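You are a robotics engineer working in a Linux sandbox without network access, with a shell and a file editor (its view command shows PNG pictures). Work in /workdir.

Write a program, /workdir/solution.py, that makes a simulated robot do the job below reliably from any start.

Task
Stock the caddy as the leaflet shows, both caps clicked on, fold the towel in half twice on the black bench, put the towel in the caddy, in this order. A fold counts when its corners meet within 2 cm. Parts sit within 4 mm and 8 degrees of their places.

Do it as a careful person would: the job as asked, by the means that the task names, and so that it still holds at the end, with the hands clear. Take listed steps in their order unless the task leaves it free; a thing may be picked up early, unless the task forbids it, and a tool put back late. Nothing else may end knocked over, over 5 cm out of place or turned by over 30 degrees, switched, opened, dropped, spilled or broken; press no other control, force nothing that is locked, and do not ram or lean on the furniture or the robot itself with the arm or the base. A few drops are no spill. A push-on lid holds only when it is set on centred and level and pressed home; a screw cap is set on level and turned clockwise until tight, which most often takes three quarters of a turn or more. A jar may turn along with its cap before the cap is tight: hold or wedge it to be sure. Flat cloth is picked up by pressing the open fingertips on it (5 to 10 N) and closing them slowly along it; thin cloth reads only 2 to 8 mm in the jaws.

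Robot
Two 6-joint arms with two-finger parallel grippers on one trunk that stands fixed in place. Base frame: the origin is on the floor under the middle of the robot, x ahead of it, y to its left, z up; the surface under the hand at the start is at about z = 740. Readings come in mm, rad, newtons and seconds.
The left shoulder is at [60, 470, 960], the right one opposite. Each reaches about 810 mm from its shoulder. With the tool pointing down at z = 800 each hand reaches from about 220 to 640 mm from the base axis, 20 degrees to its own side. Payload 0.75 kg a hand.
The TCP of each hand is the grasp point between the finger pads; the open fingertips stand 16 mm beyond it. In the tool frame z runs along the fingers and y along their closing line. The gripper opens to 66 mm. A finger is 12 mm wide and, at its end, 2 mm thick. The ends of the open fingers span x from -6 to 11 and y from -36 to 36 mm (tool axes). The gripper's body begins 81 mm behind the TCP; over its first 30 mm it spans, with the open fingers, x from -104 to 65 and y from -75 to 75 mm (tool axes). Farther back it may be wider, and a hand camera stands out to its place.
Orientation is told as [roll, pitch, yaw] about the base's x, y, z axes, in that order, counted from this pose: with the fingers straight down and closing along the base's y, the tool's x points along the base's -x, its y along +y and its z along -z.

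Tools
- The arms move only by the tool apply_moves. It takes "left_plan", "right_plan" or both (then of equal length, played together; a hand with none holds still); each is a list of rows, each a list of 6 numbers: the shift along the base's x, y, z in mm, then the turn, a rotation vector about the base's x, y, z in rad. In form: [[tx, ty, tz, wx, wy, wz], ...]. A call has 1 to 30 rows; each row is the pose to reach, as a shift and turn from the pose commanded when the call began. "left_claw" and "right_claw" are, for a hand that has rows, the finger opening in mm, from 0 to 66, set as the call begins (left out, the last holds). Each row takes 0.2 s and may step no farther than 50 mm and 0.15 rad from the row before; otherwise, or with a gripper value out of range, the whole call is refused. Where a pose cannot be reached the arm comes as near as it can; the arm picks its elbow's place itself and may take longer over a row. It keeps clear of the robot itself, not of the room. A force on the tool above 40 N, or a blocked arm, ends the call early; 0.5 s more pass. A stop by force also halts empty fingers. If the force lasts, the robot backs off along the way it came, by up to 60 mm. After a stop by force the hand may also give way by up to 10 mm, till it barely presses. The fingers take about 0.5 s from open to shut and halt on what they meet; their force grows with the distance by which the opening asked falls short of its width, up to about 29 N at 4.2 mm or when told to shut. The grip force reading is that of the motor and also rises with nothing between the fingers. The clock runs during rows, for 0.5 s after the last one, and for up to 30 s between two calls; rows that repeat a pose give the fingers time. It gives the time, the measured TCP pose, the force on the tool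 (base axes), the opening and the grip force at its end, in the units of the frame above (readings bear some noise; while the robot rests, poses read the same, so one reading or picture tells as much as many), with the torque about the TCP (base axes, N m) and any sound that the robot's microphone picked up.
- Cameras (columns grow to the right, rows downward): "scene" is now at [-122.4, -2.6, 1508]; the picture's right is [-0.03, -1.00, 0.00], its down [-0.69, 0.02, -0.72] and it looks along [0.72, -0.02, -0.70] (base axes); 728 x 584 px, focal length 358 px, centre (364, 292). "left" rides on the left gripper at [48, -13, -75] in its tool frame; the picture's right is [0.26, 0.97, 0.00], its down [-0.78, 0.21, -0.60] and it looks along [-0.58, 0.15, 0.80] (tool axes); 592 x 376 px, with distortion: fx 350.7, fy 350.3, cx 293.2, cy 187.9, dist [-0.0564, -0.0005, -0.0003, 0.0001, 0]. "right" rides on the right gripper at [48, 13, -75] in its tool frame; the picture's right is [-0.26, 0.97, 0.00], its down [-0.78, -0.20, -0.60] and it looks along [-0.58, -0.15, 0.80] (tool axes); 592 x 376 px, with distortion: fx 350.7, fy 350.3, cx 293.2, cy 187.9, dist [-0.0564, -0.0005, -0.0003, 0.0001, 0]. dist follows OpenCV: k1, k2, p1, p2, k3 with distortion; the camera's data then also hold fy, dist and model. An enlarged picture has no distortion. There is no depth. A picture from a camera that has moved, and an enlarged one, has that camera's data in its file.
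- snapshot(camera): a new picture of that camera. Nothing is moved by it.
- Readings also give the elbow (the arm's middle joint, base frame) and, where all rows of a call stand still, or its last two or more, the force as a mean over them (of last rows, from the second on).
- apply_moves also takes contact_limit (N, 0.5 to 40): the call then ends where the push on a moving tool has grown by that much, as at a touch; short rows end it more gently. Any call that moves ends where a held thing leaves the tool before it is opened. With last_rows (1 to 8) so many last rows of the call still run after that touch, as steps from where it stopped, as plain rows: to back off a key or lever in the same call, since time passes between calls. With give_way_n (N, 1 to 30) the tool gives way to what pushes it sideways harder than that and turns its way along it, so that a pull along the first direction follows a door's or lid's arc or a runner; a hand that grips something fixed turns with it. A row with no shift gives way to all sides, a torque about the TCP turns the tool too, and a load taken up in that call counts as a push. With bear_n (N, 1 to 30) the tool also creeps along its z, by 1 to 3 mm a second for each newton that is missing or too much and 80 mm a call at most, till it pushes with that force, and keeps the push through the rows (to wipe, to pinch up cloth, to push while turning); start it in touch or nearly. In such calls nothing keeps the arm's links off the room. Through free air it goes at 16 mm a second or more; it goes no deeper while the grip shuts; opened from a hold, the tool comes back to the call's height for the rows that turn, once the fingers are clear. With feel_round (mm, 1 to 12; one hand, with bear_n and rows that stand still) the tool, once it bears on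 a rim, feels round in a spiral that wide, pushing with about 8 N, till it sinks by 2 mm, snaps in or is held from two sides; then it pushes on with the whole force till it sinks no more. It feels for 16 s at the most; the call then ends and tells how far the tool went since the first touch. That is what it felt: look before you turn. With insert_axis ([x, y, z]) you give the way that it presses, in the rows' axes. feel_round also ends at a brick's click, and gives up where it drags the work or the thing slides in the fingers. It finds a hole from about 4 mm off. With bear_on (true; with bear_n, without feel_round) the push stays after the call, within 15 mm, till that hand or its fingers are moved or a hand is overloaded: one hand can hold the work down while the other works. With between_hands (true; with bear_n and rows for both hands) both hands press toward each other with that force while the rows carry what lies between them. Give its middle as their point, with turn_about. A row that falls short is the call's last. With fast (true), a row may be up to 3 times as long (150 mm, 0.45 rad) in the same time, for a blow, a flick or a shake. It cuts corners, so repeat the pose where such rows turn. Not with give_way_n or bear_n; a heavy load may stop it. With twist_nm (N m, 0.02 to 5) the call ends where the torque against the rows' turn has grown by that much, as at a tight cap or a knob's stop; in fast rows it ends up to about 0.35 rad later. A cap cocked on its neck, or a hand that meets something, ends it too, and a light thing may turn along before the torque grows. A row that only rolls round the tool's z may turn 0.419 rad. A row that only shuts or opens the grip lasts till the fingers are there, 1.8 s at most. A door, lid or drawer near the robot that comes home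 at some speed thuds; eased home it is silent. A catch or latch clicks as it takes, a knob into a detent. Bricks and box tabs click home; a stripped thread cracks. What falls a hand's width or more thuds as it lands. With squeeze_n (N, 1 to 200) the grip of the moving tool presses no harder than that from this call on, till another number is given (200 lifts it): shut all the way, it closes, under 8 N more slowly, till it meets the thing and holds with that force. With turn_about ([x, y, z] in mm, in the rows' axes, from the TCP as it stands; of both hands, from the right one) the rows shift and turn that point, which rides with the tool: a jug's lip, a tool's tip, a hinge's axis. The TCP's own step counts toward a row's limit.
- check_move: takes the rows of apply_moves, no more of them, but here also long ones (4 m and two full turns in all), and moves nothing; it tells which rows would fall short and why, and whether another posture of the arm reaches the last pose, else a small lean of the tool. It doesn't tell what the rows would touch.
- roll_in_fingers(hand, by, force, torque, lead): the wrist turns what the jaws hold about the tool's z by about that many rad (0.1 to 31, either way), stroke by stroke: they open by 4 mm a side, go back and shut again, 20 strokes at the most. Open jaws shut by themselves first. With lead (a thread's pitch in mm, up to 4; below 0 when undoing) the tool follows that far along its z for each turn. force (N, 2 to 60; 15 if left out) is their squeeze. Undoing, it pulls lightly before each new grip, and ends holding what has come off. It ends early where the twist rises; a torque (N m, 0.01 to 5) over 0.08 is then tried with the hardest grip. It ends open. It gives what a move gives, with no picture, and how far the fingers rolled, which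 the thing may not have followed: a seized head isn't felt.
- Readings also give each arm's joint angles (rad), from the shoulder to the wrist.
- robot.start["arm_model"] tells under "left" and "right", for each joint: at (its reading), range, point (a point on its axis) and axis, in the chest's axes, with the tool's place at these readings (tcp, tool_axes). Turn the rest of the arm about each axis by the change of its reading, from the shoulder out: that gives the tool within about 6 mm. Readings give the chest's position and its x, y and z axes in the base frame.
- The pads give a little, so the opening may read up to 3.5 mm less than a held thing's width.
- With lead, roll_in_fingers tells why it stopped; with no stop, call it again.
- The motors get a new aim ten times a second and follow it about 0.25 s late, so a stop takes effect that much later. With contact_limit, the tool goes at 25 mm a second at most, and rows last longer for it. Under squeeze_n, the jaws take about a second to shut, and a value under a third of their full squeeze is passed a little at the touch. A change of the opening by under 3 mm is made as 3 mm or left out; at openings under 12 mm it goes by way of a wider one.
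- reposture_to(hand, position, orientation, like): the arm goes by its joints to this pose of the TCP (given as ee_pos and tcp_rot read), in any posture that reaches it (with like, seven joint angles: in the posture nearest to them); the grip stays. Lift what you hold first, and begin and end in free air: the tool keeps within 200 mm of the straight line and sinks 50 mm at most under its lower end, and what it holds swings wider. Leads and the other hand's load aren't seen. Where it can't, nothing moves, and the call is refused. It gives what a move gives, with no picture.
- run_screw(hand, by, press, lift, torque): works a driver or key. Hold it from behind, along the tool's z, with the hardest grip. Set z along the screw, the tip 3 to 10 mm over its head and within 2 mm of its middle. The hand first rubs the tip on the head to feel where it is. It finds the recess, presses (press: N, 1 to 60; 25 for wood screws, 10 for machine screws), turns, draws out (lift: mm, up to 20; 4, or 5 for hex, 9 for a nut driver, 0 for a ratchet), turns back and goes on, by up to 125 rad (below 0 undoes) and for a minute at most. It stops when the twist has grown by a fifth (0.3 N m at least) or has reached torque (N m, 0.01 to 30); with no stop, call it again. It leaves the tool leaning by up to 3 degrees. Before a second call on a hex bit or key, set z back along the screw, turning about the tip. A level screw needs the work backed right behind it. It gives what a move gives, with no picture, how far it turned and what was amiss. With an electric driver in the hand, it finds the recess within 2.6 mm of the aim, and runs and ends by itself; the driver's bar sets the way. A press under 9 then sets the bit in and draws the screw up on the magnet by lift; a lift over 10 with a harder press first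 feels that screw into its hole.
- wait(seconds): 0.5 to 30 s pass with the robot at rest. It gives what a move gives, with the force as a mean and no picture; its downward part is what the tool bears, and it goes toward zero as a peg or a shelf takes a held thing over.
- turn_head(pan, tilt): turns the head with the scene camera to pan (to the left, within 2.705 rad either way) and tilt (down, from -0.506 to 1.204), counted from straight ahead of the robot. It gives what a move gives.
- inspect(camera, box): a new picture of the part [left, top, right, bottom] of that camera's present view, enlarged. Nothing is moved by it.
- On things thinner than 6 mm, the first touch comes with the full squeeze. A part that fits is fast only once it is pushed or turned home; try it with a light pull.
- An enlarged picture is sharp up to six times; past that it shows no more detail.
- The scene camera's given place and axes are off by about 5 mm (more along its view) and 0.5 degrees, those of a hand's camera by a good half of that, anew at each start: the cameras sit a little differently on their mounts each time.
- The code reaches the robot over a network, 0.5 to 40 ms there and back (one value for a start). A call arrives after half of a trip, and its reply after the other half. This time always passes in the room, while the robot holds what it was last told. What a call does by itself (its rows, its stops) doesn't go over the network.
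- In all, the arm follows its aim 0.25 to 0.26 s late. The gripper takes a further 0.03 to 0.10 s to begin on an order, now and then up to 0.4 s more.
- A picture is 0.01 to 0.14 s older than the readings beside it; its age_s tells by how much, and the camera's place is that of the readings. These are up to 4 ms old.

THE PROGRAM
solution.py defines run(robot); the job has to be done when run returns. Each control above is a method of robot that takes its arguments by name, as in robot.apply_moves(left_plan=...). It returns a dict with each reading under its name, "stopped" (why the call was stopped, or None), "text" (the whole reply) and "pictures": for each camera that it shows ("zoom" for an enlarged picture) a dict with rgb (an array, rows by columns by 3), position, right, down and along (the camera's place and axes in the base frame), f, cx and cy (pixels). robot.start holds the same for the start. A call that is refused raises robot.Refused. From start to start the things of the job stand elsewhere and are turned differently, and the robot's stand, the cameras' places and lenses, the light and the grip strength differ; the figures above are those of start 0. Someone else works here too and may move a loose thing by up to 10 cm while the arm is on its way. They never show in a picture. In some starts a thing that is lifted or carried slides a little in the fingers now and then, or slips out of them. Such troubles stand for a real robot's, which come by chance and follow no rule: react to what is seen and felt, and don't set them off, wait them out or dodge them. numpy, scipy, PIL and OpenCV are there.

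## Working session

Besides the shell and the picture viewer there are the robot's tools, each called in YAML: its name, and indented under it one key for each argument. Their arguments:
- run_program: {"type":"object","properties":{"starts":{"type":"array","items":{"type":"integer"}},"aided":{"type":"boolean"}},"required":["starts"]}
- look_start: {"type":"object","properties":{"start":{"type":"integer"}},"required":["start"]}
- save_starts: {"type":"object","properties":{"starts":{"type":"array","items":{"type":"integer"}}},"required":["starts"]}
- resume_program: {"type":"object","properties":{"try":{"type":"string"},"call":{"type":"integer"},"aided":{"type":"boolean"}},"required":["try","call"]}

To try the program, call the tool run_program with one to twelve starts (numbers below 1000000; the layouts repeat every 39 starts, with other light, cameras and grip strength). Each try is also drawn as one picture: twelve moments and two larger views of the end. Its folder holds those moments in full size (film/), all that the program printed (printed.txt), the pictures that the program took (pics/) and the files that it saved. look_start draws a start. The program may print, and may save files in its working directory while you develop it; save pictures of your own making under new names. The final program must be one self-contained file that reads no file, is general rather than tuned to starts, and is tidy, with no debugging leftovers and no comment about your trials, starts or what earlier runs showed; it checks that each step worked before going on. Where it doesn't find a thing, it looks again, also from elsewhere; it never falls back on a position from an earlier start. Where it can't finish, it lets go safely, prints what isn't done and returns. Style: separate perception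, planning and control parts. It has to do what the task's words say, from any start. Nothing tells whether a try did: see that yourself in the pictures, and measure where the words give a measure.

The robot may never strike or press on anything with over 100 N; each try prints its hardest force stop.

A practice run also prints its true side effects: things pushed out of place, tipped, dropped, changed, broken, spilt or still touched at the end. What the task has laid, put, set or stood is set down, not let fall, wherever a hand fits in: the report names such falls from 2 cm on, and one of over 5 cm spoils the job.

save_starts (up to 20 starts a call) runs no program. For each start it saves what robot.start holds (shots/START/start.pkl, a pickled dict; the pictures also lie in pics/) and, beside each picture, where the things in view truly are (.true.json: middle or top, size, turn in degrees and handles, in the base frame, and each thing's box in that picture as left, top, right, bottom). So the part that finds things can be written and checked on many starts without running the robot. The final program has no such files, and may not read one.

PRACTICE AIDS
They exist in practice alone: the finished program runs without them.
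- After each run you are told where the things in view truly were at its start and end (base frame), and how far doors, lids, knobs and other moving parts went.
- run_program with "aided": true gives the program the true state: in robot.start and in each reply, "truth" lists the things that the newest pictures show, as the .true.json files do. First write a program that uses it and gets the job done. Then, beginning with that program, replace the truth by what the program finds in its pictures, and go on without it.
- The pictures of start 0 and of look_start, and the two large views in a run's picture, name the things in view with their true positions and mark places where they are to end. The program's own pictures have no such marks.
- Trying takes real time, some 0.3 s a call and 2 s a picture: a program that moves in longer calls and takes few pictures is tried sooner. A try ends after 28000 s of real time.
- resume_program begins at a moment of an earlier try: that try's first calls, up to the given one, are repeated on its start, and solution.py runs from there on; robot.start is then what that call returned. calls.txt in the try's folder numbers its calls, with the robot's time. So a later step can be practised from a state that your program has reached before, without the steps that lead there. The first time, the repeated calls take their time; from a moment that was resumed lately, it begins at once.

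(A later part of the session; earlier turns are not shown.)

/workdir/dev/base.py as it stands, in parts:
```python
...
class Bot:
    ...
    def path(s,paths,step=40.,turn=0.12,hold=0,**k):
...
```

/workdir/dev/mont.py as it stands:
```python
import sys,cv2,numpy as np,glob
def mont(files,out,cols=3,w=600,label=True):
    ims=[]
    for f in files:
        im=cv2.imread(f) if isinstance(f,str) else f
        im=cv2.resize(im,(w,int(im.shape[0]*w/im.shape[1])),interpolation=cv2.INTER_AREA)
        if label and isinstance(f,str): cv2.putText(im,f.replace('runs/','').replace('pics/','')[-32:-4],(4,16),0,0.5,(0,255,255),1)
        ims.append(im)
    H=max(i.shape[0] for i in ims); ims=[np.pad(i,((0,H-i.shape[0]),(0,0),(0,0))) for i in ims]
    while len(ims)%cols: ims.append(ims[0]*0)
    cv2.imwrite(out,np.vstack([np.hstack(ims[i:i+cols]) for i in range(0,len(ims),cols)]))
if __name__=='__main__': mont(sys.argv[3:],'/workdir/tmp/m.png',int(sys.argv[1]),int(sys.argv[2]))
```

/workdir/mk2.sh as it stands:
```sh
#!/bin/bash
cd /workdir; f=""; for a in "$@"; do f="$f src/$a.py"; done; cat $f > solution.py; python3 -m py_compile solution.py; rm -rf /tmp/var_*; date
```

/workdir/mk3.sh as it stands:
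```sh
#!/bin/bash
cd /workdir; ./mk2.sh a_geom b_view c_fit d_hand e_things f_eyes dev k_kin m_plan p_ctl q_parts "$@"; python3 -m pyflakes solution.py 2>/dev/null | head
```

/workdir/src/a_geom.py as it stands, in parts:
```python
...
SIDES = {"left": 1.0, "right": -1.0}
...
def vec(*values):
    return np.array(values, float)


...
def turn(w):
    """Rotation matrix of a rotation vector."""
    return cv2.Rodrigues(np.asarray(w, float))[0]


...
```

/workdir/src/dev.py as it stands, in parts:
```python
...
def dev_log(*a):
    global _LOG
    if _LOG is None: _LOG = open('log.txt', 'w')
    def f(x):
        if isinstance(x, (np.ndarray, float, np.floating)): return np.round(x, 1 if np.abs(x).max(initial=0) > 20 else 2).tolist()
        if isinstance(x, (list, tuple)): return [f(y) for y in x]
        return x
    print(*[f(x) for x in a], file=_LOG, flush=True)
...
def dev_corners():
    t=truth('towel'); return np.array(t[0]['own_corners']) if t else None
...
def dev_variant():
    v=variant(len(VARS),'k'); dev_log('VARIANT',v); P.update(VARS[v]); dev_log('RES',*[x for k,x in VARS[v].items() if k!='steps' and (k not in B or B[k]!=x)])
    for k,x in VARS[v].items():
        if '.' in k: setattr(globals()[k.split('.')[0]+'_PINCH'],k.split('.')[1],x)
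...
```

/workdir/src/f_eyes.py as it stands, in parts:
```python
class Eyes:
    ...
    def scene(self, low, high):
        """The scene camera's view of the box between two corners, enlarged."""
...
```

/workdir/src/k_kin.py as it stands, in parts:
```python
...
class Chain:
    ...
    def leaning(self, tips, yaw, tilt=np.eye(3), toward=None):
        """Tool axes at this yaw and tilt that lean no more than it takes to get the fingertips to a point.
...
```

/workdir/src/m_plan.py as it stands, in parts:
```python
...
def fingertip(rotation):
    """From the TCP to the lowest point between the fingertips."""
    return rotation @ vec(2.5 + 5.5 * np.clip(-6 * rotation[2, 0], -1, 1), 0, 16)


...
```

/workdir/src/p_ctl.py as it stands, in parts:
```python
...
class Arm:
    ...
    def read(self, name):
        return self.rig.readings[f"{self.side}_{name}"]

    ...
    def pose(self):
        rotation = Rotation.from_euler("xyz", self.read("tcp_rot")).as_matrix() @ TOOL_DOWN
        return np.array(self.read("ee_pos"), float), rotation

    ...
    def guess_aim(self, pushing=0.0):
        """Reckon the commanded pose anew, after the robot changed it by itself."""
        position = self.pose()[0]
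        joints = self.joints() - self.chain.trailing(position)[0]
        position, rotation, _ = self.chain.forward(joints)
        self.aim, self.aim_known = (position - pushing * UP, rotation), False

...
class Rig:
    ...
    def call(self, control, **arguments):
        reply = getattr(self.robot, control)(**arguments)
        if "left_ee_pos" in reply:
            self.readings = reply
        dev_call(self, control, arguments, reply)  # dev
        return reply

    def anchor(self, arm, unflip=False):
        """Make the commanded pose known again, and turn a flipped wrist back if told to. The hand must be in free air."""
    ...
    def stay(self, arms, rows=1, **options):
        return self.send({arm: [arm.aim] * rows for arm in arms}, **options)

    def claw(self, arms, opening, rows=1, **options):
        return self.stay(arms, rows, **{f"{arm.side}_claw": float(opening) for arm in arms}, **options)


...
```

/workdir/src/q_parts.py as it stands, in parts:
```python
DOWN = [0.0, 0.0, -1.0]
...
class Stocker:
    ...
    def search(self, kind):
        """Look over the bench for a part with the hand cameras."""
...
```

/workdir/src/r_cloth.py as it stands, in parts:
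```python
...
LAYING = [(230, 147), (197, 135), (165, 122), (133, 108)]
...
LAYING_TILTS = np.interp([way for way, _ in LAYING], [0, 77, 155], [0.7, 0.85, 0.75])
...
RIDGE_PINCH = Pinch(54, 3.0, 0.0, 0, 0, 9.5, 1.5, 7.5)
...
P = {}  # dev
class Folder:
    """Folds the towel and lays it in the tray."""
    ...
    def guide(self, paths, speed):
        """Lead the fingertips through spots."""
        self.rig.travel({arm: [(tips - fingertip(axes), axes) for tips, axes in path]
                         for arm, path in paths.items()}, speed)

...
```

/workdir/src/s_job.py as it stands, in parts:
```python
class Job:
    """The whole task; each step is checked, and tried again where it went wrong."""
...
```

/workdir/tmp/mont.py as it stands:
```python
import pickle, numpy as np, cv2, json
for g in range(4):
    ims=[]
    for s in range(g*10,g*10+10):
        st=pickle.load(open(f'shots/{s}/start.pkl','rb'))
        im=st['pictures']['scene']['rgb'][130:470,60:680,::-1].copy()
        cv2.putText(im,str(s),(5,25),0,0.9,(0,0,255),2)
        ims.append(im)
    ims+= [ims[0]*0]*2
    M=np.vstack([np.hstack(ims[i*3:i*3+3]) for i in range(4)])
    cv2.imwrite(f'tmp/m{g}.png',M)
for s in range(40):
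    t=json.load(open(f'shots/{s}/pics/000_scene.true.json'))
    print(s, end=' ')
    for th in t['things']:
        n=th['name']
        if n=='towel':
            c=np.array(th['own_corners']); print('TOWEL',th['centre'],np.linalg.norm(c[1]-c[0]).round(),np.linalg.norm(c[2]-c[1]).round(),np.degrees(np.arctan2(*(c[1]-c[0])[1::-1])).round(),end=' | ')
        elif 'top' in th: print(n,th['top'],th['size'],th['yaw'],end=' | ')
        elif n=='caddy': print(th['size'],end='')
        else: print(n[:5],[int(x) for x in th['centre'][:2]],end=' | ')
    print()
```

```bash
cd /workdir && python3 dev/mont.py 3 620 runs/084_start26/p/417_zoom.png runs/084_start26/p/386_zoom.png runs/084_start26/p/396_right.png runs/084_start3006/p/391_left.png runs/084_start3006/p/414_zoom.png runs/084_start3/p/409_zoom.png; ls runs/084_start26/p | grep -E "^(38|39)" | tr '\n' ' '
```

```text
381_zoom.json 381_zoom.png 382_zoom.json 382_zoom.png 383_zoom.json 383_zoom.png 384_zoom.json 384_zoom.png 385_zoom.json 385_zoom.png 386_zoom.json 386_zoom.png 390_left.json 390_left.png 391_right.json 391_right.png 395_left.json 395_left.png 396_right.json 396_right.png 
```

View /workdir/tmp/m.png

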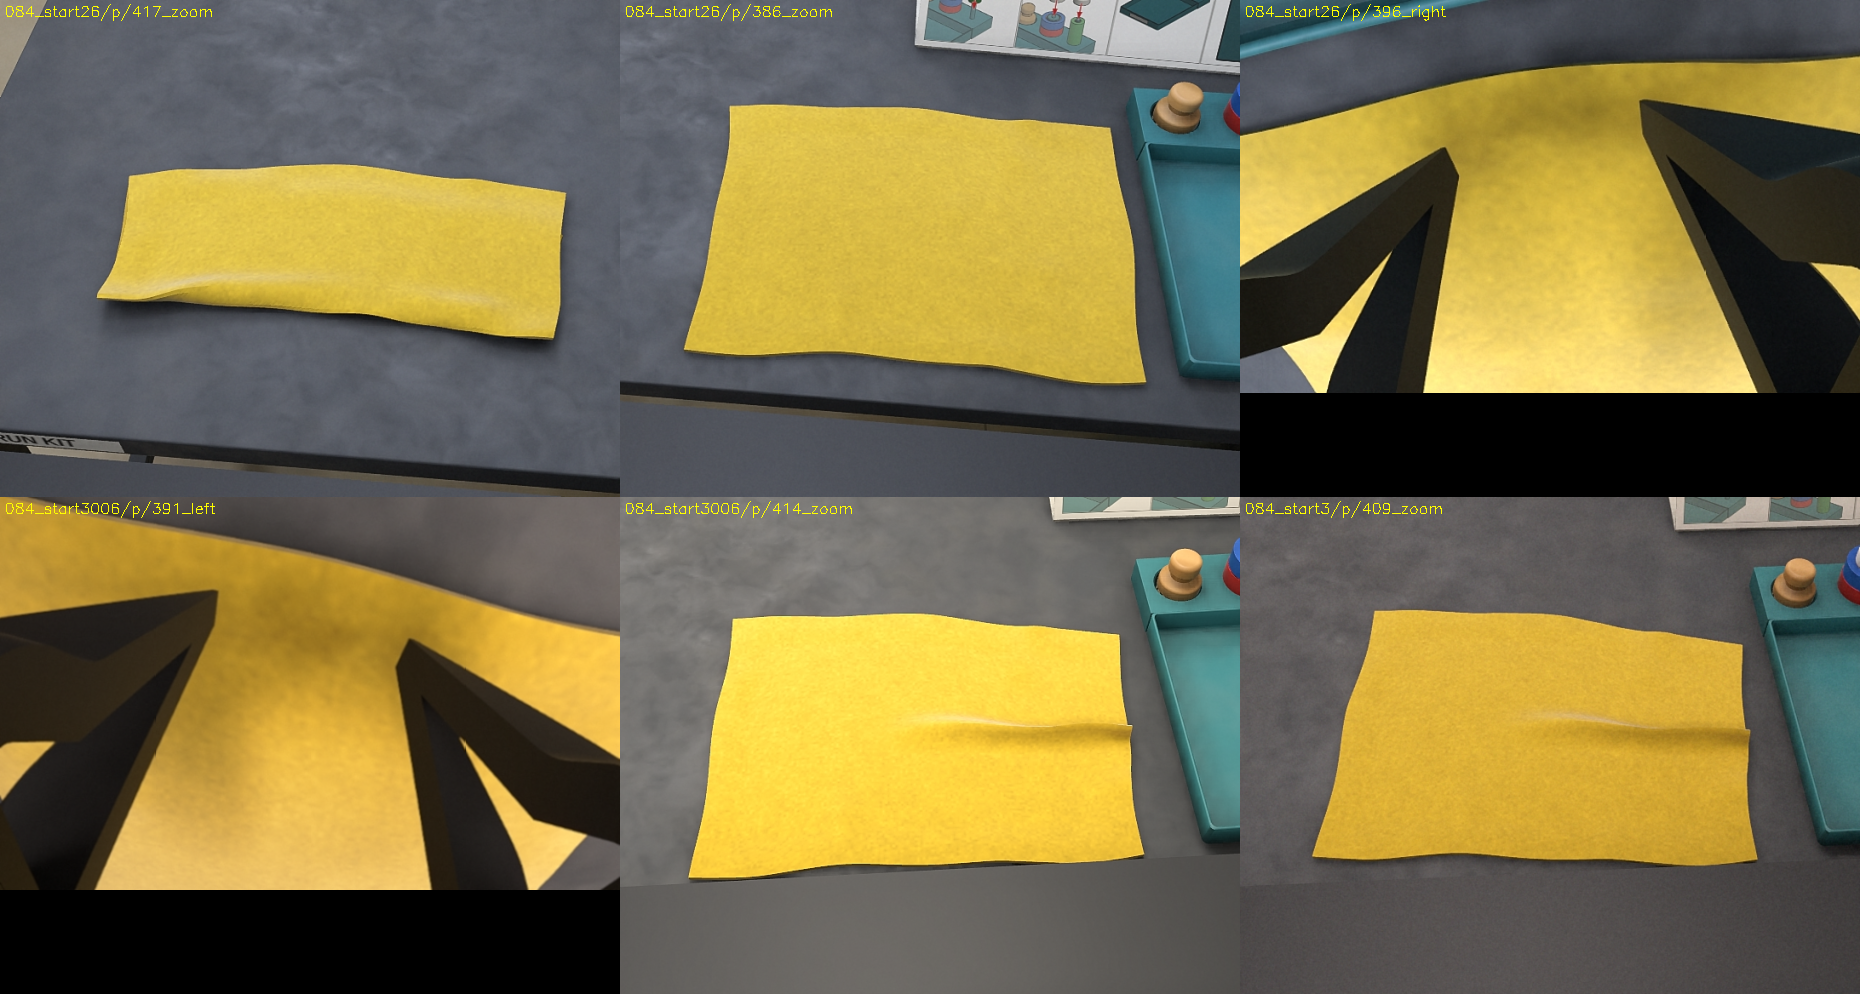

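```bash
cd /workdir && cat > src/x_h.py <<'E'
def run(robot):
    dev_variant()
    job=Job(robot); rig=job.rig; f=job.folder
    def look():
        job.eyes.scene(vec(300,-80,740),vec(660,420,920)); dev_log('RES',dev_corners(), *[a.pose()[0]+fingertip(a.pose()[1]) for a in rig.arms.values()])
    look(); rig.call('snapshot',camera='right')
    paths={}
    for arm in rig.arms.values():
        rig.anchor(arm)
        side=SIDES[arm.side]; p,a=arm.pose(); end=p+fingertip(a)-[230,0,147]; end[2]=747
        paths[arm]=[]
        for (way, height), tilt in zip(LAYING, LAYING_TILTS):
            tips = end + [way, 0, height]
            paths[arm].append((tips, arm.chain.leaning(tips, -side * np.pi / 2, turn([0, -tilt, 0]))))
    for i in range(1,6):
        f.guide({arm:path[i:i+1] for arm,path in paths.items()},80); look()
E
./mk3.sh r_cloth x_v s_job x_h
```

```text
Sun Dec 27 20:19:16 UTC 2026
```

resume_program:
  try: "084_start26"
  call: 406
  aided: true

```text
start 26: the program ran to its end; ended at 422 s after 15 calls; force stops 0; side effects: caddy towel is still touched; picture: runs/085_start26/film.png
truly, at the start (base frame, mm): round brush middle [318.0, 218.0, 768.0], turned 52.0 degrees; red tape roll middle [491.0, 274.0, 749.0], turned -162.0 degrees; blue tape roll middle [490.0, 405.0, 749.0], turned -164.0 degrees; waste bag roll middle [422.0, 269.0, 770.0], turned -80.0 degrees; peg cap middle [316.0, 344.0, 748.0], turned 76.0 degrees; peg cap middle [550.0, 197.0, 748.0], turned -121.0 degrees; towel middle [427.0, -93.0, 743.0], its own corners [[274.0, 115.0, 743.0], [276.0, -287.0, 743.0], [573.0, -295.0, 743.0], [571.0, 107.0, 743.0]], 100% lying open; black bench top [564.0, -80.0, 740.0], turned 0.0 degrees; caddy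 top [410.0, -425.0, 744.0], turned -90.0 degrees
truly, at the end (base frame, mm): round brush middle [570.0, -353.0, 780.0], turned 52.0 degrees; red tape roll middle [572.0, -429.0, 779.0], turned 104.0 degrees; blue tape roll middle [573.0, -429.0, 798.0], turned 87.0 degrees; waste bag roll middle [572.0, -499.0, 800.0], turned 178.0 degrees; peg cap middle [572.0, -429.0, 818.0], turned -16.0 degrees; peg cap middle [572.0, -499.0, 840.0], turned 140.0 degrees; towel middle [493.0, 167.0, 774.0], its own corners [[543.0, 369.0, 743.0], [497.0, -29.0, 743.0], [559.0, -34.0, 743.0], [549.0, 366.0, 747.0]], 44% lying open; black bench top [564.0, -80.0, 740.0], turned 0.0 degrees; leaflet middle [770.0, -306.0, 873.0], turned -92.0 degrees; caddy middle [448.0, -425.0, 790.0], turned -90.0 degrees
```

```bash
cd /workdir && grep RES runs/085_start26/log.txt; python3 dev/mont.py 3 620 $(ls runs/085_start26/p/*zoom.png runs/085_start26/p/*right.png| head -6)
```

```text
RES
RES [[604.0, 371.0, 765.0], [576.0, -25.0, 788.0], [621.0, -29.0, 759.0], [610.0, 369.0, 767.0]] [595.5, 347.7, 893.0] [591.2, -21.0, 891.2]
RES [[568.0, 367.0, 755.0], [552.0, -27.0, 780.0], [579.0, -31.0, 756.0], [576.0, 362.0, 756.0]] [561.2, 347.4, 883.1] [557.8, -19.1, 881.1]
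RES [[539.0, 365.0, 743.0], [527.0, -29.0, 765.0], [572.0, -31.0, 743.0], [556.0, 362.0, 744.0]] [529.9, 346.8, 869.7] [524.4, -21.5, 865.7]
RES [[550.0, 368.0, 743.0], [485.0, -21.0, 752.0], [571.0, -34.0, 743.0], [556.0, 365.0, 744.0]] [497.5, 346.6, 856.3] [493.5, -20.3, 852.9]
RES [[545.0, 369.0, 743.0], [492.0, -26.0, 747.0], [560.0, -34.0, 743.0], [551.0, 366.0, 745.0]] [477.2, 347.4, 844.4] [471.5, -19.2, 841.7]
RES [[543.0, 369.0, 743.0], [497.0, -29.0, 743.0], [559.0, -34.0, 743.0], [549.0, 366.0, 747.0]] [462.2, 347.2, 828.3] [458.1, -21.3, 827.4]
```

View /workdir/tmp/m.png

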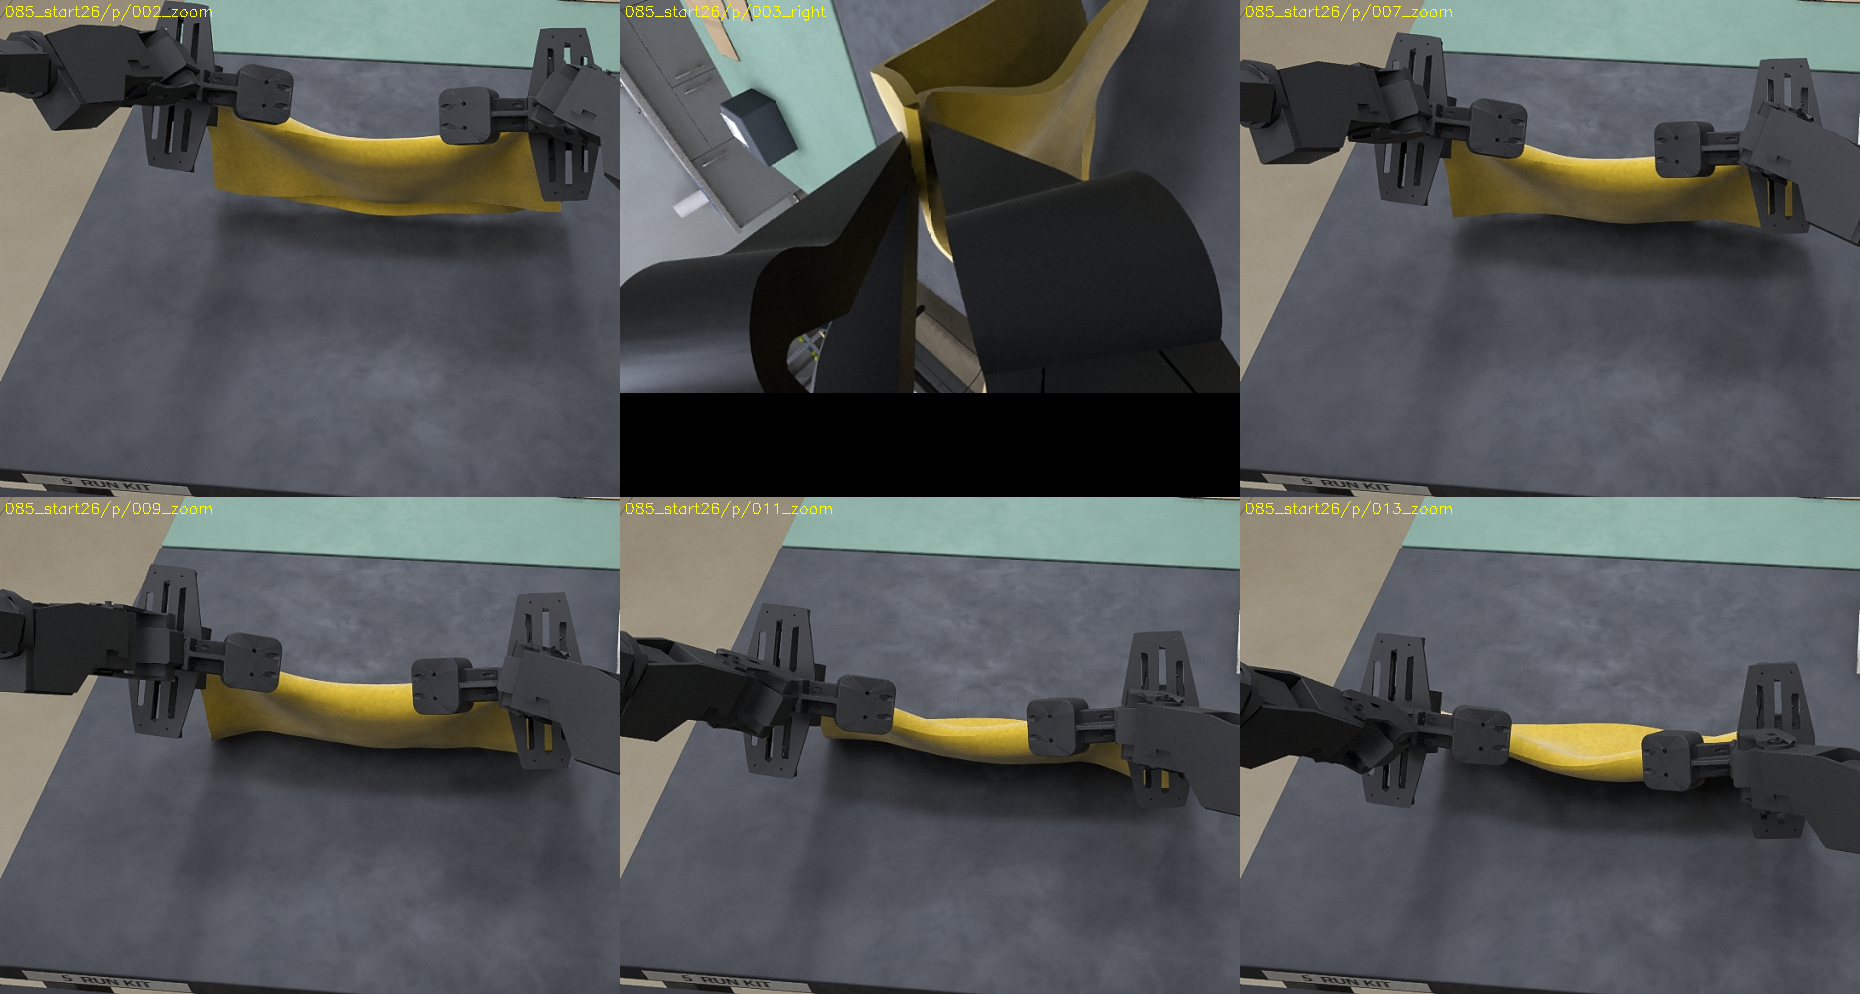

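```bash
cd /workdir && cat dev/ridge.py | head -30; python3 - <<'P'
import glob,re
for f in sorted(glob.glob('runs/0[5-8]*/log.txt')):
    L=open(f).read().split('\n'); s=int(f.split('start')[1].split('/')[0])
    for i,l in enumerate(L):
        m=re.match(r'RES op (\S+) (\S+)$',l)
        if m and (min(float(m[1]),float(m[2]))<3.3 or s%39==3):
            pr=[x for x in L[i-6:i] if x.startswith('pressed')]
            a=[x for x in L[i-4:i] if "'squeeze_n': 6" in x]
            print(f.split('/')[1],s%39,l,pr, re.findall(r'[LR] (\[.*?\]).*?op (\S+)',a[0]) if a else '')
P
```

```text
import glob,re,ast,sys,numpy as np
V=lambda l,k=0: np.array(ast.literal_eval(re.findall(r'(\[[-\d., ]*\])',l)[k]))
rows=[]
for f in sorted(sum([glob.glob(f'/workdir/runs/{n}*/log.txt') for n in sys.argv[1:]],[])):
    L=open(f).read().split('\n'); cur=None
    for i,l in enumerate(L):
        if l.startswith('towel') and 'true [[' in l: C=np.array(ast.literal_eval(l.split('true ')[1]))
        if l.startswith('RES sh'): hem=[V(x) for x in L[i-2:i]]; C0=C
        if l.startswith('pressed') and l.count('[')==2:
            pos=lambda x:[np.array(ast.literal_eval(re.search(s+r' (\[.*?\])',x)[1])) for s in 'LR']
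            cur=(pos(L[i-1]),pos(L[i+1]),hem,C0,L[i+2])
        if l.startswith('RES F1') and cur:
            p0,p1,hem,C0,o=cur
            for k,(a,b,c,d) in enumerate(((0,3,1,2),(1,2,0,3))):
                near=hem[k][0]<C0[:,0].mean(); A,B=(C0[a],C0[c]) if near else (C0[b],C0[d])
                hx=np.interp(hem[k][1],*zip(*sorted([(A[1],A[0]),(B[1],B[0])]))) if min(A[1],B[1])<hem[k][1]<max(A[1],B[1]) else A[0]
                M,N=(C0[a]+C0[b])/2,(C0[c]+C0[d])/2; mx=M[0]+(N[0]-M[0])*16/402
                rows.append((f.split('/')[-2][:3],k,near,p0[k][0]-(hem[k][0]-hx)-mx,p1[k][0]-p0[k][0],V(l,k)[0],f.split('/')[-2]))
for k in (0,1):
    for near in (True,False):
        for runs in (('068','069','070','071','072','073'),('075','077','079','080','081')):
            a=np.array([r[3:6] for r in rows if r[1]==k and r[2]==near and r[0] in runs and abs(r[5])<20]).reshape(-1,3)
            if len(a)>2: print('LR'[k],'near' if near else 'far',runs[0],len(a),'off',a[:,0].mean().round(1),a[:,0].std().round(1),'drift',a[:,1].mean().round(1),a[:,1].std().round(1),'F1',a[:,2].mean().round(1),a[:,2].std().round(1),'slope',np.polyfit(a[:,0],a[:,2],1)[0].round(2))
print([(r[6],r[1],r[3].round(1),r[4].round(1),r[5]) for r in rows if abs(r[5])>=20])
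062_start3 3 RES op 3.9 3.9 ['pressed [-0.47, 0.1, -3.6] [2.87, 1.22, -3.1]'] [('[380.4, 145.5, 758.6]', '5.1'), ('[356.1, -206.1, 760.1]', '5.1')]
070_start3 3 RES op 3.9 5.1 ['pressed [1.01, 0.38, -3.8] [3.07, 1.31, -3.1]'] [('[382.7, 144.2, 758.7]', '5.1'), ('[354.1, -209.0, 760.1]', '5.5')]
072_start48 9 RES op 0.0 4.0 ['pressed [1.44, -2.29, -3.5] [2.31, 1.81, -4.2]'] [('[447.4, 164.5, 762.4]', '0.0'), ('[461.0, -188.4, 758.9]', '5.0')]
073_start3 3 RES op 3.9 3.9 ['pressed [0.91, -2.43, -3.4] [-0.85, 0.01, -3.1]'] [('[381.6, 141.7, 758.8]', '4.3'), ('[349.4, -208.3, 759.9]', '5.1')]
077_start2001 12 RES op 0.0 4.2 ['pressed [-12.39, -12.4, -2.3] [3.47, -0.43, -4.0]'] [('[515.3, 139.7, 758.6]', '0.0'), ('[555.0, -215.4, 758.2]', '6.7')]
079_start2030 2 RES op 3.2 6.0 ['pressed [-1.55, -0.72, -3.4] [0.02, -0.27, -2.9]'] [('[434.2, 110.7, 759.4]', '4.5'), ('[430.4, -256.6, 759.5]', '6.8')]
081_start3 3 RES op 4.7 3.9 ['pressed [1.02, -2.35, -3.7] [-0.15, 0.91, -3.1]'] [('[380.2, 141.9, 758.5]', '4.7'), ('[349.0, -208.6, 760.0]', '9.8')]
082_start1 1 RES op 2.4 4.2 ['pressed [-0.58, -0.97, -3.1] [2.74, 1.44, -3.3]'] [('[421.3, 153.2, 762.3]', '2.7'), ('[407.4, -201.7, 760.0]', '8.7')]
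082_start3 3 RES op 3.9 5.1 ['pressed [0.85, -0.89, -4.0] [2.15, 1.61, -2.7]'] [('[379.6, 142.7, 758.6]', '4.7'), ('[354.7, -204.2, 760.1]', '5.5')]
084_start3 3 RES op 0.0 3.9 ['pressed [-1.1, 1.59, -3.6] [0.4, 1.17, -3.2]'] [('[382.2, 146.4, 758.3]', '0.0'), ('[347.4, -208.0, 760.3]', '4.7')]
084_start3 3 RES op 3.9 5.1 ['pressed [2.11, -0.86, -3.7] [3.37, 4.98, -1.3]'] [('[394.2, 142.7, 758.5]', '10.9'), ('[329.6, -195.3, 761.7]', '12.9')]
084_start3006 3 RES op 0.0 4.0 ['pressed [-0.66, -2.08, -3.4] [0.9, 2.15, -3.0]'] [('[383.3, 141.2, 758.4]', '0.4'), ('[351.9, -206.2, 759.8]', '5.0')]
084_start3006 3 RES op 5.0 6.8 ['pressed [2.12, -2.0, -4.0] [3.37, 3.75, -3.1]'] [('[377.2, 141.3, 758.2]', '12.2'), ('[331.5, -198.2, 760.0]', '15.5')]
```

```bash
cd /workdir && cat > src/x_h.py <<'E'
def run(robot):
    dev_variant()
    job=Job(robot); rig=job.rig; f=job.folder
    arms=[rig.left,rig.right]
    pressing = {"bear_n": 3.0, "insert_axis": DOWN}
    for arm in arms: arm.guess_aim(3.0)
    rig.call('snapshot',camera='left')
    for op in (42,30,18,8,0):
        rig.stay(arms,2,squeeze_n=6,**pressing,left_claw=float(op),right_claw=float(op))
        rig.call('snapshot',camera='left'); dev_log('RES',dev_corners())
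E
./mk3.sh r_cloth x_v s_job x_h
```

```text
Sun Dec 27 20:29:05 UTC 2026
```

resume_program:
  try: "084_start3006"
  call: 396
  aided: true

```text
start 3006: the program ran to its end; ended at 407 s after 12 calls; force stops 0; side effects: caddy towel is still touched; picture: runs/086_start3006/film.png
truly, at the start (base frame, mm): round brush middle [304.0, 242.0, 768.0], turned -52.0 degrees; red tape roll middle [310.0, 378.0, 749.0], turned -46.0 degrees; blue tape roll middle [644.0, 268.0, 749.0], turned -20.0 degrees; waste bag roll middle [240.0, 462.0, 770.0], turned 151.0 degrees; peg cap middle [223.0, 308.0, 748.0], turned -29.0 degrees; peg cap middle [552.0, 327.0, 748.0], turned 95.0 degrees; towel middle [369.0, -27.0, 743.0], its own corners [[236.0, 195.0, 743.0], [201.0, -206.0, 743.0], [496.0, -241.0, 743.0], [531.0, 159.0, 743.0]], 100% lying open; black bench top [514.0, -30.0, 740.0], turned 0.0 degrees; caddy top [360.0, -375.0, 744.0], turned -90.0 degrees
truly, at the end (base frame, mm): red tape roll middle [522.0, -378.0, 779.0], turned -140.0 degrees; waste bag roll middle [522.0, -449.0, 800.0], turned 30.0 degrees; towel middle [363.0, -27.0, 743.0], its own corners [[222.0, 183.0, 743.0], [229.0, -218.0, 743.0], [475.0, -236.0, 743.0], [506.0, 164.0, 743.0]], 96% lying open; black bench top [514.0, -30.0, 740.0], turned 0.0 degrees; caddy top [360.0, -375.0, 744.0], turned -90.0 degrees; caddy middle [398.0, -375.0, 790.0], turned -90.0 degrees; leaflet middle [740.0, -407.0, 873.0], turned -91.0 degrees
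```

```bash
cd /workdir && grep "RES\|apply" runs/086_start3006/log.txt | cut -c1-160; python3 dev/mont.py 3 560 $(ls runs/086_start3006/p/*left.png| head -6)
```

```text
RES
 # 3 388.0 apply L [381.6, 141.3, 759.6] F [-1.9, 1.5, 7.0] op 41.4 R [351.1, -207.2, 760.0] F [-0.5, -1.4, 6.7] op 41.4 {'squeeze_n': 6, 'bear_n': 3.0, 'insert
RES [[234.0, 193.0, 743.0], [208.0, -209.0, 743.0], [491.0, -240.0, 743.0], [526.0, 161.0, 743.0]]
 # 5 392.8 apply L [382.6, 141.1, 759.1] F [-1.4, 2.6, 7.1] op 30.2 R [351.0, -207.3, 760.1] F [-1.9, -0.4, 5.6] op 29.5 {'squeeze_n': 6, 'bear_n': 3.0, 'insert
RES [[235.0, 191.0, 743.0], [215.0, -211.0, 743.0], [484.0, -240.0, 743.0], [520.0, 161.0, 743.0]]
 # 7 399.1 apply L [383.4, 141.1, 758.7] F [-0.7, 2.2, 6.9] op 18.4 R [352.0, -206.2, 759.9] F [0.3, 0.9, 5.3] op 18.0 {'squeeze_n': 6, 'bear_n': 3.0, 'insert_a
RES [[227.0, 185.0, 743.0], [227.0, -217.0, 743.0], [478.0, -237.0, 743.0], [514.0, 161.0, 743.0]]
 # 9 401.1 apply L [382.5, 141.6, 758.6] F [-1.4, 1.1, 6.4] op 8.3 R [351.9, -206.2, 759.9] F [-5.3, -3.9, 6.8] op 7.6 {'squeeze_n': 6, 'bear_n': 3.0, 'insert_a
RES [[222.0, 184.0, 743.0], [229.0, -218.0, 743.0], [476.0, -235.0, 743.0], [508.0, 164.0, 743.0]]
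 # 11 406.9 apply L [383.2, 141.6, 758.5] F [-1.5, 2.8, 6.6] op 0.7 R [352.5, -205.7, 759.9] F [-0.3, -0.3, 6.9] op 4.7 {'squeeze_n': 6, 'bear_n': 3.0, 'insert_
RES [[222.0, 183.0, 743.0], [229.0, -218.0, 743.0], [475.0, -236.0, 743.0], [506.0, 164.0, 743.0]]
```

View /workdir/tmp/m.png

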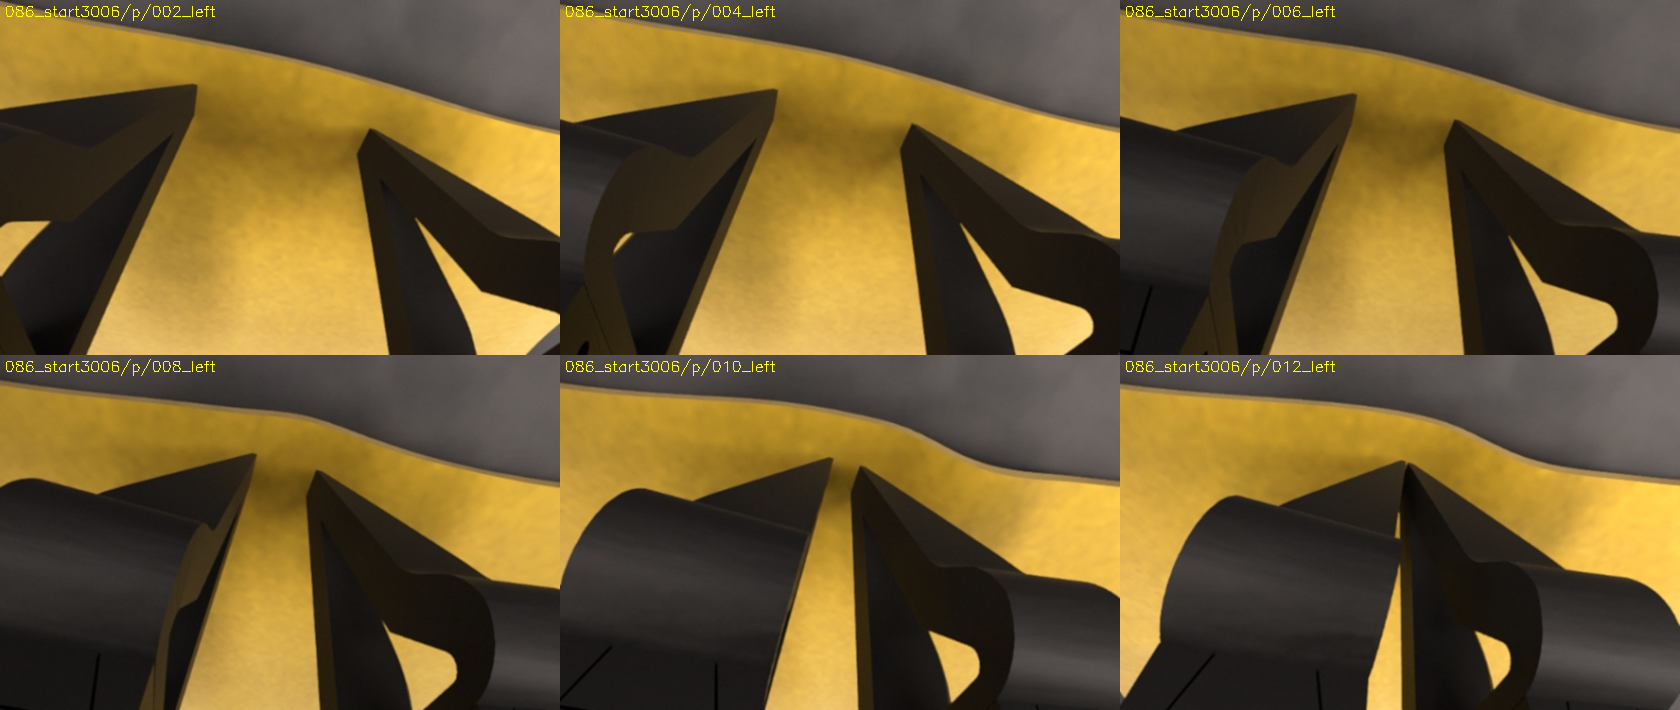

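```bash
cd /workdir && cat src/x_k.py; sed -n '/def leaning/,/^    def [a-z]*(/p;/def least_lean/,/^$/p;/def reaching/,/^$/p' src/k_kin.py src/m_plan.py; python3 - <<'P'
import glob,re,ast,numpy as np
rows=[]
for f in sorted(glob.glob('runs/0[78]*/log.txt')):
    L=open(f).read().split('\n'); s=int(f.split('start')[1].split('/')[0])
    for i,l in enumerate(L):
        if l.startswith('pressed') and l.count('[')==2 and "'bear_n': 3.0" in L[i-1]:
            pos=lambda x:[np.array(ast.literal_eval(re.search(s+r' (\[.*?\])',x)[1])) for s in 'LR']
            try: a,b=pos(L[i-1]),pos(L[i+1])
            except: continue
            op=[float(x) for x in re.findall(r'op (\S+)',L[i+1])]
            F=[x for x in L[i:i+40] if x.startswith('RES F1')]
            if not F: continue
            F=[ast.literal_eval(x) for x in re.findall(r'\[.*?\]',F[0])]
            rows.append([*a[0],*(b[0]-a[0]),op[0],F[0][0],*a[1],*(b[1]-a[1]),op[1],F[1][0]])
R=np.array(rows); print(R.shape)
np.set_printoptions(precision=1,suppress=True,linewidth=200)
for k in (0,8):
    for lo,hi in ((300,395),(395,420),(420,450),(450,490),(490,600)):
        m=(R[:,k]>lo)&(R[:,k]<=hi)&(abs(R[:,k+7])<20); print('LR'[k>0],lo,m.sum(),R[m,k:k+8].mean(0),R[m,k+3:k+8].std(0))
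P
```

```text
CL=[0]
def clear2(rig):
    L=rig.left; k=0
    rig.call('snapshot',camera='scene')
    for t in sorted([t for t in TRUTH if 'size' in t and 'centre' in t and t['name'] in NAMES.values()],key=lambda t:-t['size'][2]):
        c=np.array(t['centre'])
        if 270<c[0]<570 and c[1]<435:
            r=tool_axes(0); g=at_height(c,740+max(22,t['size'][2]-15)); h=vec(345+60*CL[0],515-0*CL[0],g[2]+1); k+=1; CL[0]+=1
            rig.follow({L:[(g+90*UP,r),(g,r)]},left_claw=66,speed=240); rig.claw([L],0,2)
            rig.follow({L:[(g+75*UP,r),(h+75*UP,r),(h,r)]},speed=240); rig.claw([L],66,1); rig.move(L,h+80*UP,speed=240)
    return k
def run(robot):
    dev_variant()
    END_PINCH.least=STACK_PINCH.least=1.5
    job=Job(robot); rig,st,fo=job.rig,job.stocker,job.folder
    for a in rig.arms.values(): rig.anchor(a)
    for _ in range(4):
        if not clear2(rig): break
    job.prepare(); t=fo.see()[0]; C=dev_corners(); d=at_height(C.mean(0)-np.mean([t.corner(a,b) for a in(1,-1) for b in(1,-1)],0),0)
    for a in rig.arms.values(): a.offset.learn(t.middle,t.middle+d)
    T=truth('caddy','top')
    if T: st.arm.offset.learn(st.caddy.origin,at_height(T[0]['top'],740))
    steps=[("the towel's first fold", fo.advance, lambda: fo.folds >= 1, 1),("the towel's second fold", fo.advance, lambda: fo.folds >= 2, 1),("the towel in the caddy", fo.advance, lambda: fo.stowed, 1)][:P.get('n',3)]
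    while steps and job.keep_at(*steps[0][1:]):
        dev_step(steps[0][0], job); steps.pop(0)
    def least_lean(self, point):
        """How far the tool has to lean away from the shoulder to reach a point with ease."""
        leans, offset = np.arange(-0.3, 1.2, 0.02), point - self.shoulder
        wrist = np.hypot(norm(offset[:2]) - self.hand_length * np.sin(leans), offset[2] + self.hand_length * np.cos(leans))
        return min(leans[wrist < 0.95 * self.length], default=np.inf)

    def leaning(self, tips, yaw, tilt=np.eye(3), toward=None):
        """Tool axes at this yaw and tilt that lean no more than it takes to get the fingertips to a point.

        They lean toward the given heading, or else toward the yaw, which keeps both fingertips level.
        """
        hinge = np.cross(along(yaw if toward is None else toward), UP)
        choices = [tilt @ turn(lean * hinge) @ tool_axes(yaw) for lean in np.arange(0, 1.0, 0.02)]
        return min(choices, key=lambda axes: max(0.955, self.stretch(tips - fingertip(axes), axes)))

    def reaching(self, tips, yaw):
    def reaching(self, tips, yaw):
        """Like leaning, but straight away from the shoulder, where the arm's readings err alike."""
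        return self.leaning(tips, yaw, toward=self.outward(tips))

(74, 16)
L 300 18 [380.1 137.9 759.6   0.6  -1.8  -0.3   6.1   6.2] [1.4 0.9 0.3 2.  2.9]
L 395 5 [407.7 111.4 761.6  -0.1  -1.6  -0.6   5.7   7.2] [1.3 0.7 0.4 0.5 1.9]
L 420 18 [434.3 141.2 760.4   1.2  -0.7  -0.3   5.3   7. ] [1.3 1.3 0.5 0.9 2.2]
L 450 12 [470.2 144.7 760.    1.1  -0.8  -0.5   5.6   5.4] [1.3 0.8 0.3 0.7 4.5]
L 490 21 [522.6 154.4 759.1   1.1  -0.4  -0.6   7.    4.9] [1.4 1.5 0.3 2.  3. ]
R 300 19 [ 378.8 -224.   759.6    1.     1.    -0.2    7.     2.1] [1.5 1.3 0.3 2.2 2.7]
R 395 10 [ 411.9 -226.8  759.9    0.6    1.3    0.     7.8    0.7] [1.3 0.9 0.2 2.3 2.1]
R 420 5 [ 428.5 -253.5  760.2    0.9    1.9   -0.1    8.2    2.6] [1.7 0.7 0.4 2.1 2.2]
R 450 15 [ 460.9 -210.8  759.3    1.8    0.8   -0.4    5.9    0.5] [1.4 1.1 0.4 1.2 2.5]
R 490 23 [ 521.4 -209.   759.7    1.3    1.1   -0.2    6.4    1.3] [1.3 1.  0.3 2.  2.1]
```

```bash
cd /workdir && cat > src/x_q.py <<'E'
_pinch=Folder.pinch
def dev_pinch(self, spots, way, inward=np.zeros(3)):
    if way is not RIDGE_PINCH: return _pinch(self, spots, way, inward)
    spots={arm:(tips,turn([0,P.get('tilt',0.0),0])@axes) for arm,(tips,axes) in spots.items()}
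    rig=self.rig; rig.call('snapshot',camera='scene'); C0=dev_corners(); claw=rig.claw
    def spy(arms,op,rows=1,**o):
        r=claw(arms,op,rows,**o)
        if op==0:
            rig.call('snapshot',camera='scene'); D=(dev_corners()-C0)[:,0]; dev_log('RES draw',round(C0[:,0].mean()),'L',D[0],D[3],'R',D[1],D[2],'ops',*[a.opening for a in spots]); rig.claw=claw
        return r
    rig.claw=spy
    return _pinch(self, spots, way, inward)
Folder.pinch=dev_pinch
E
cat > src/x_v.py <<'E'
B={}
VARS=[dict(n=1,tilt=0.0)]
E
./mk3.sh r_cloth x_v s_job x_k x_q
```

```text
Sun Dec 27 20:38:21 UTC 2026
```

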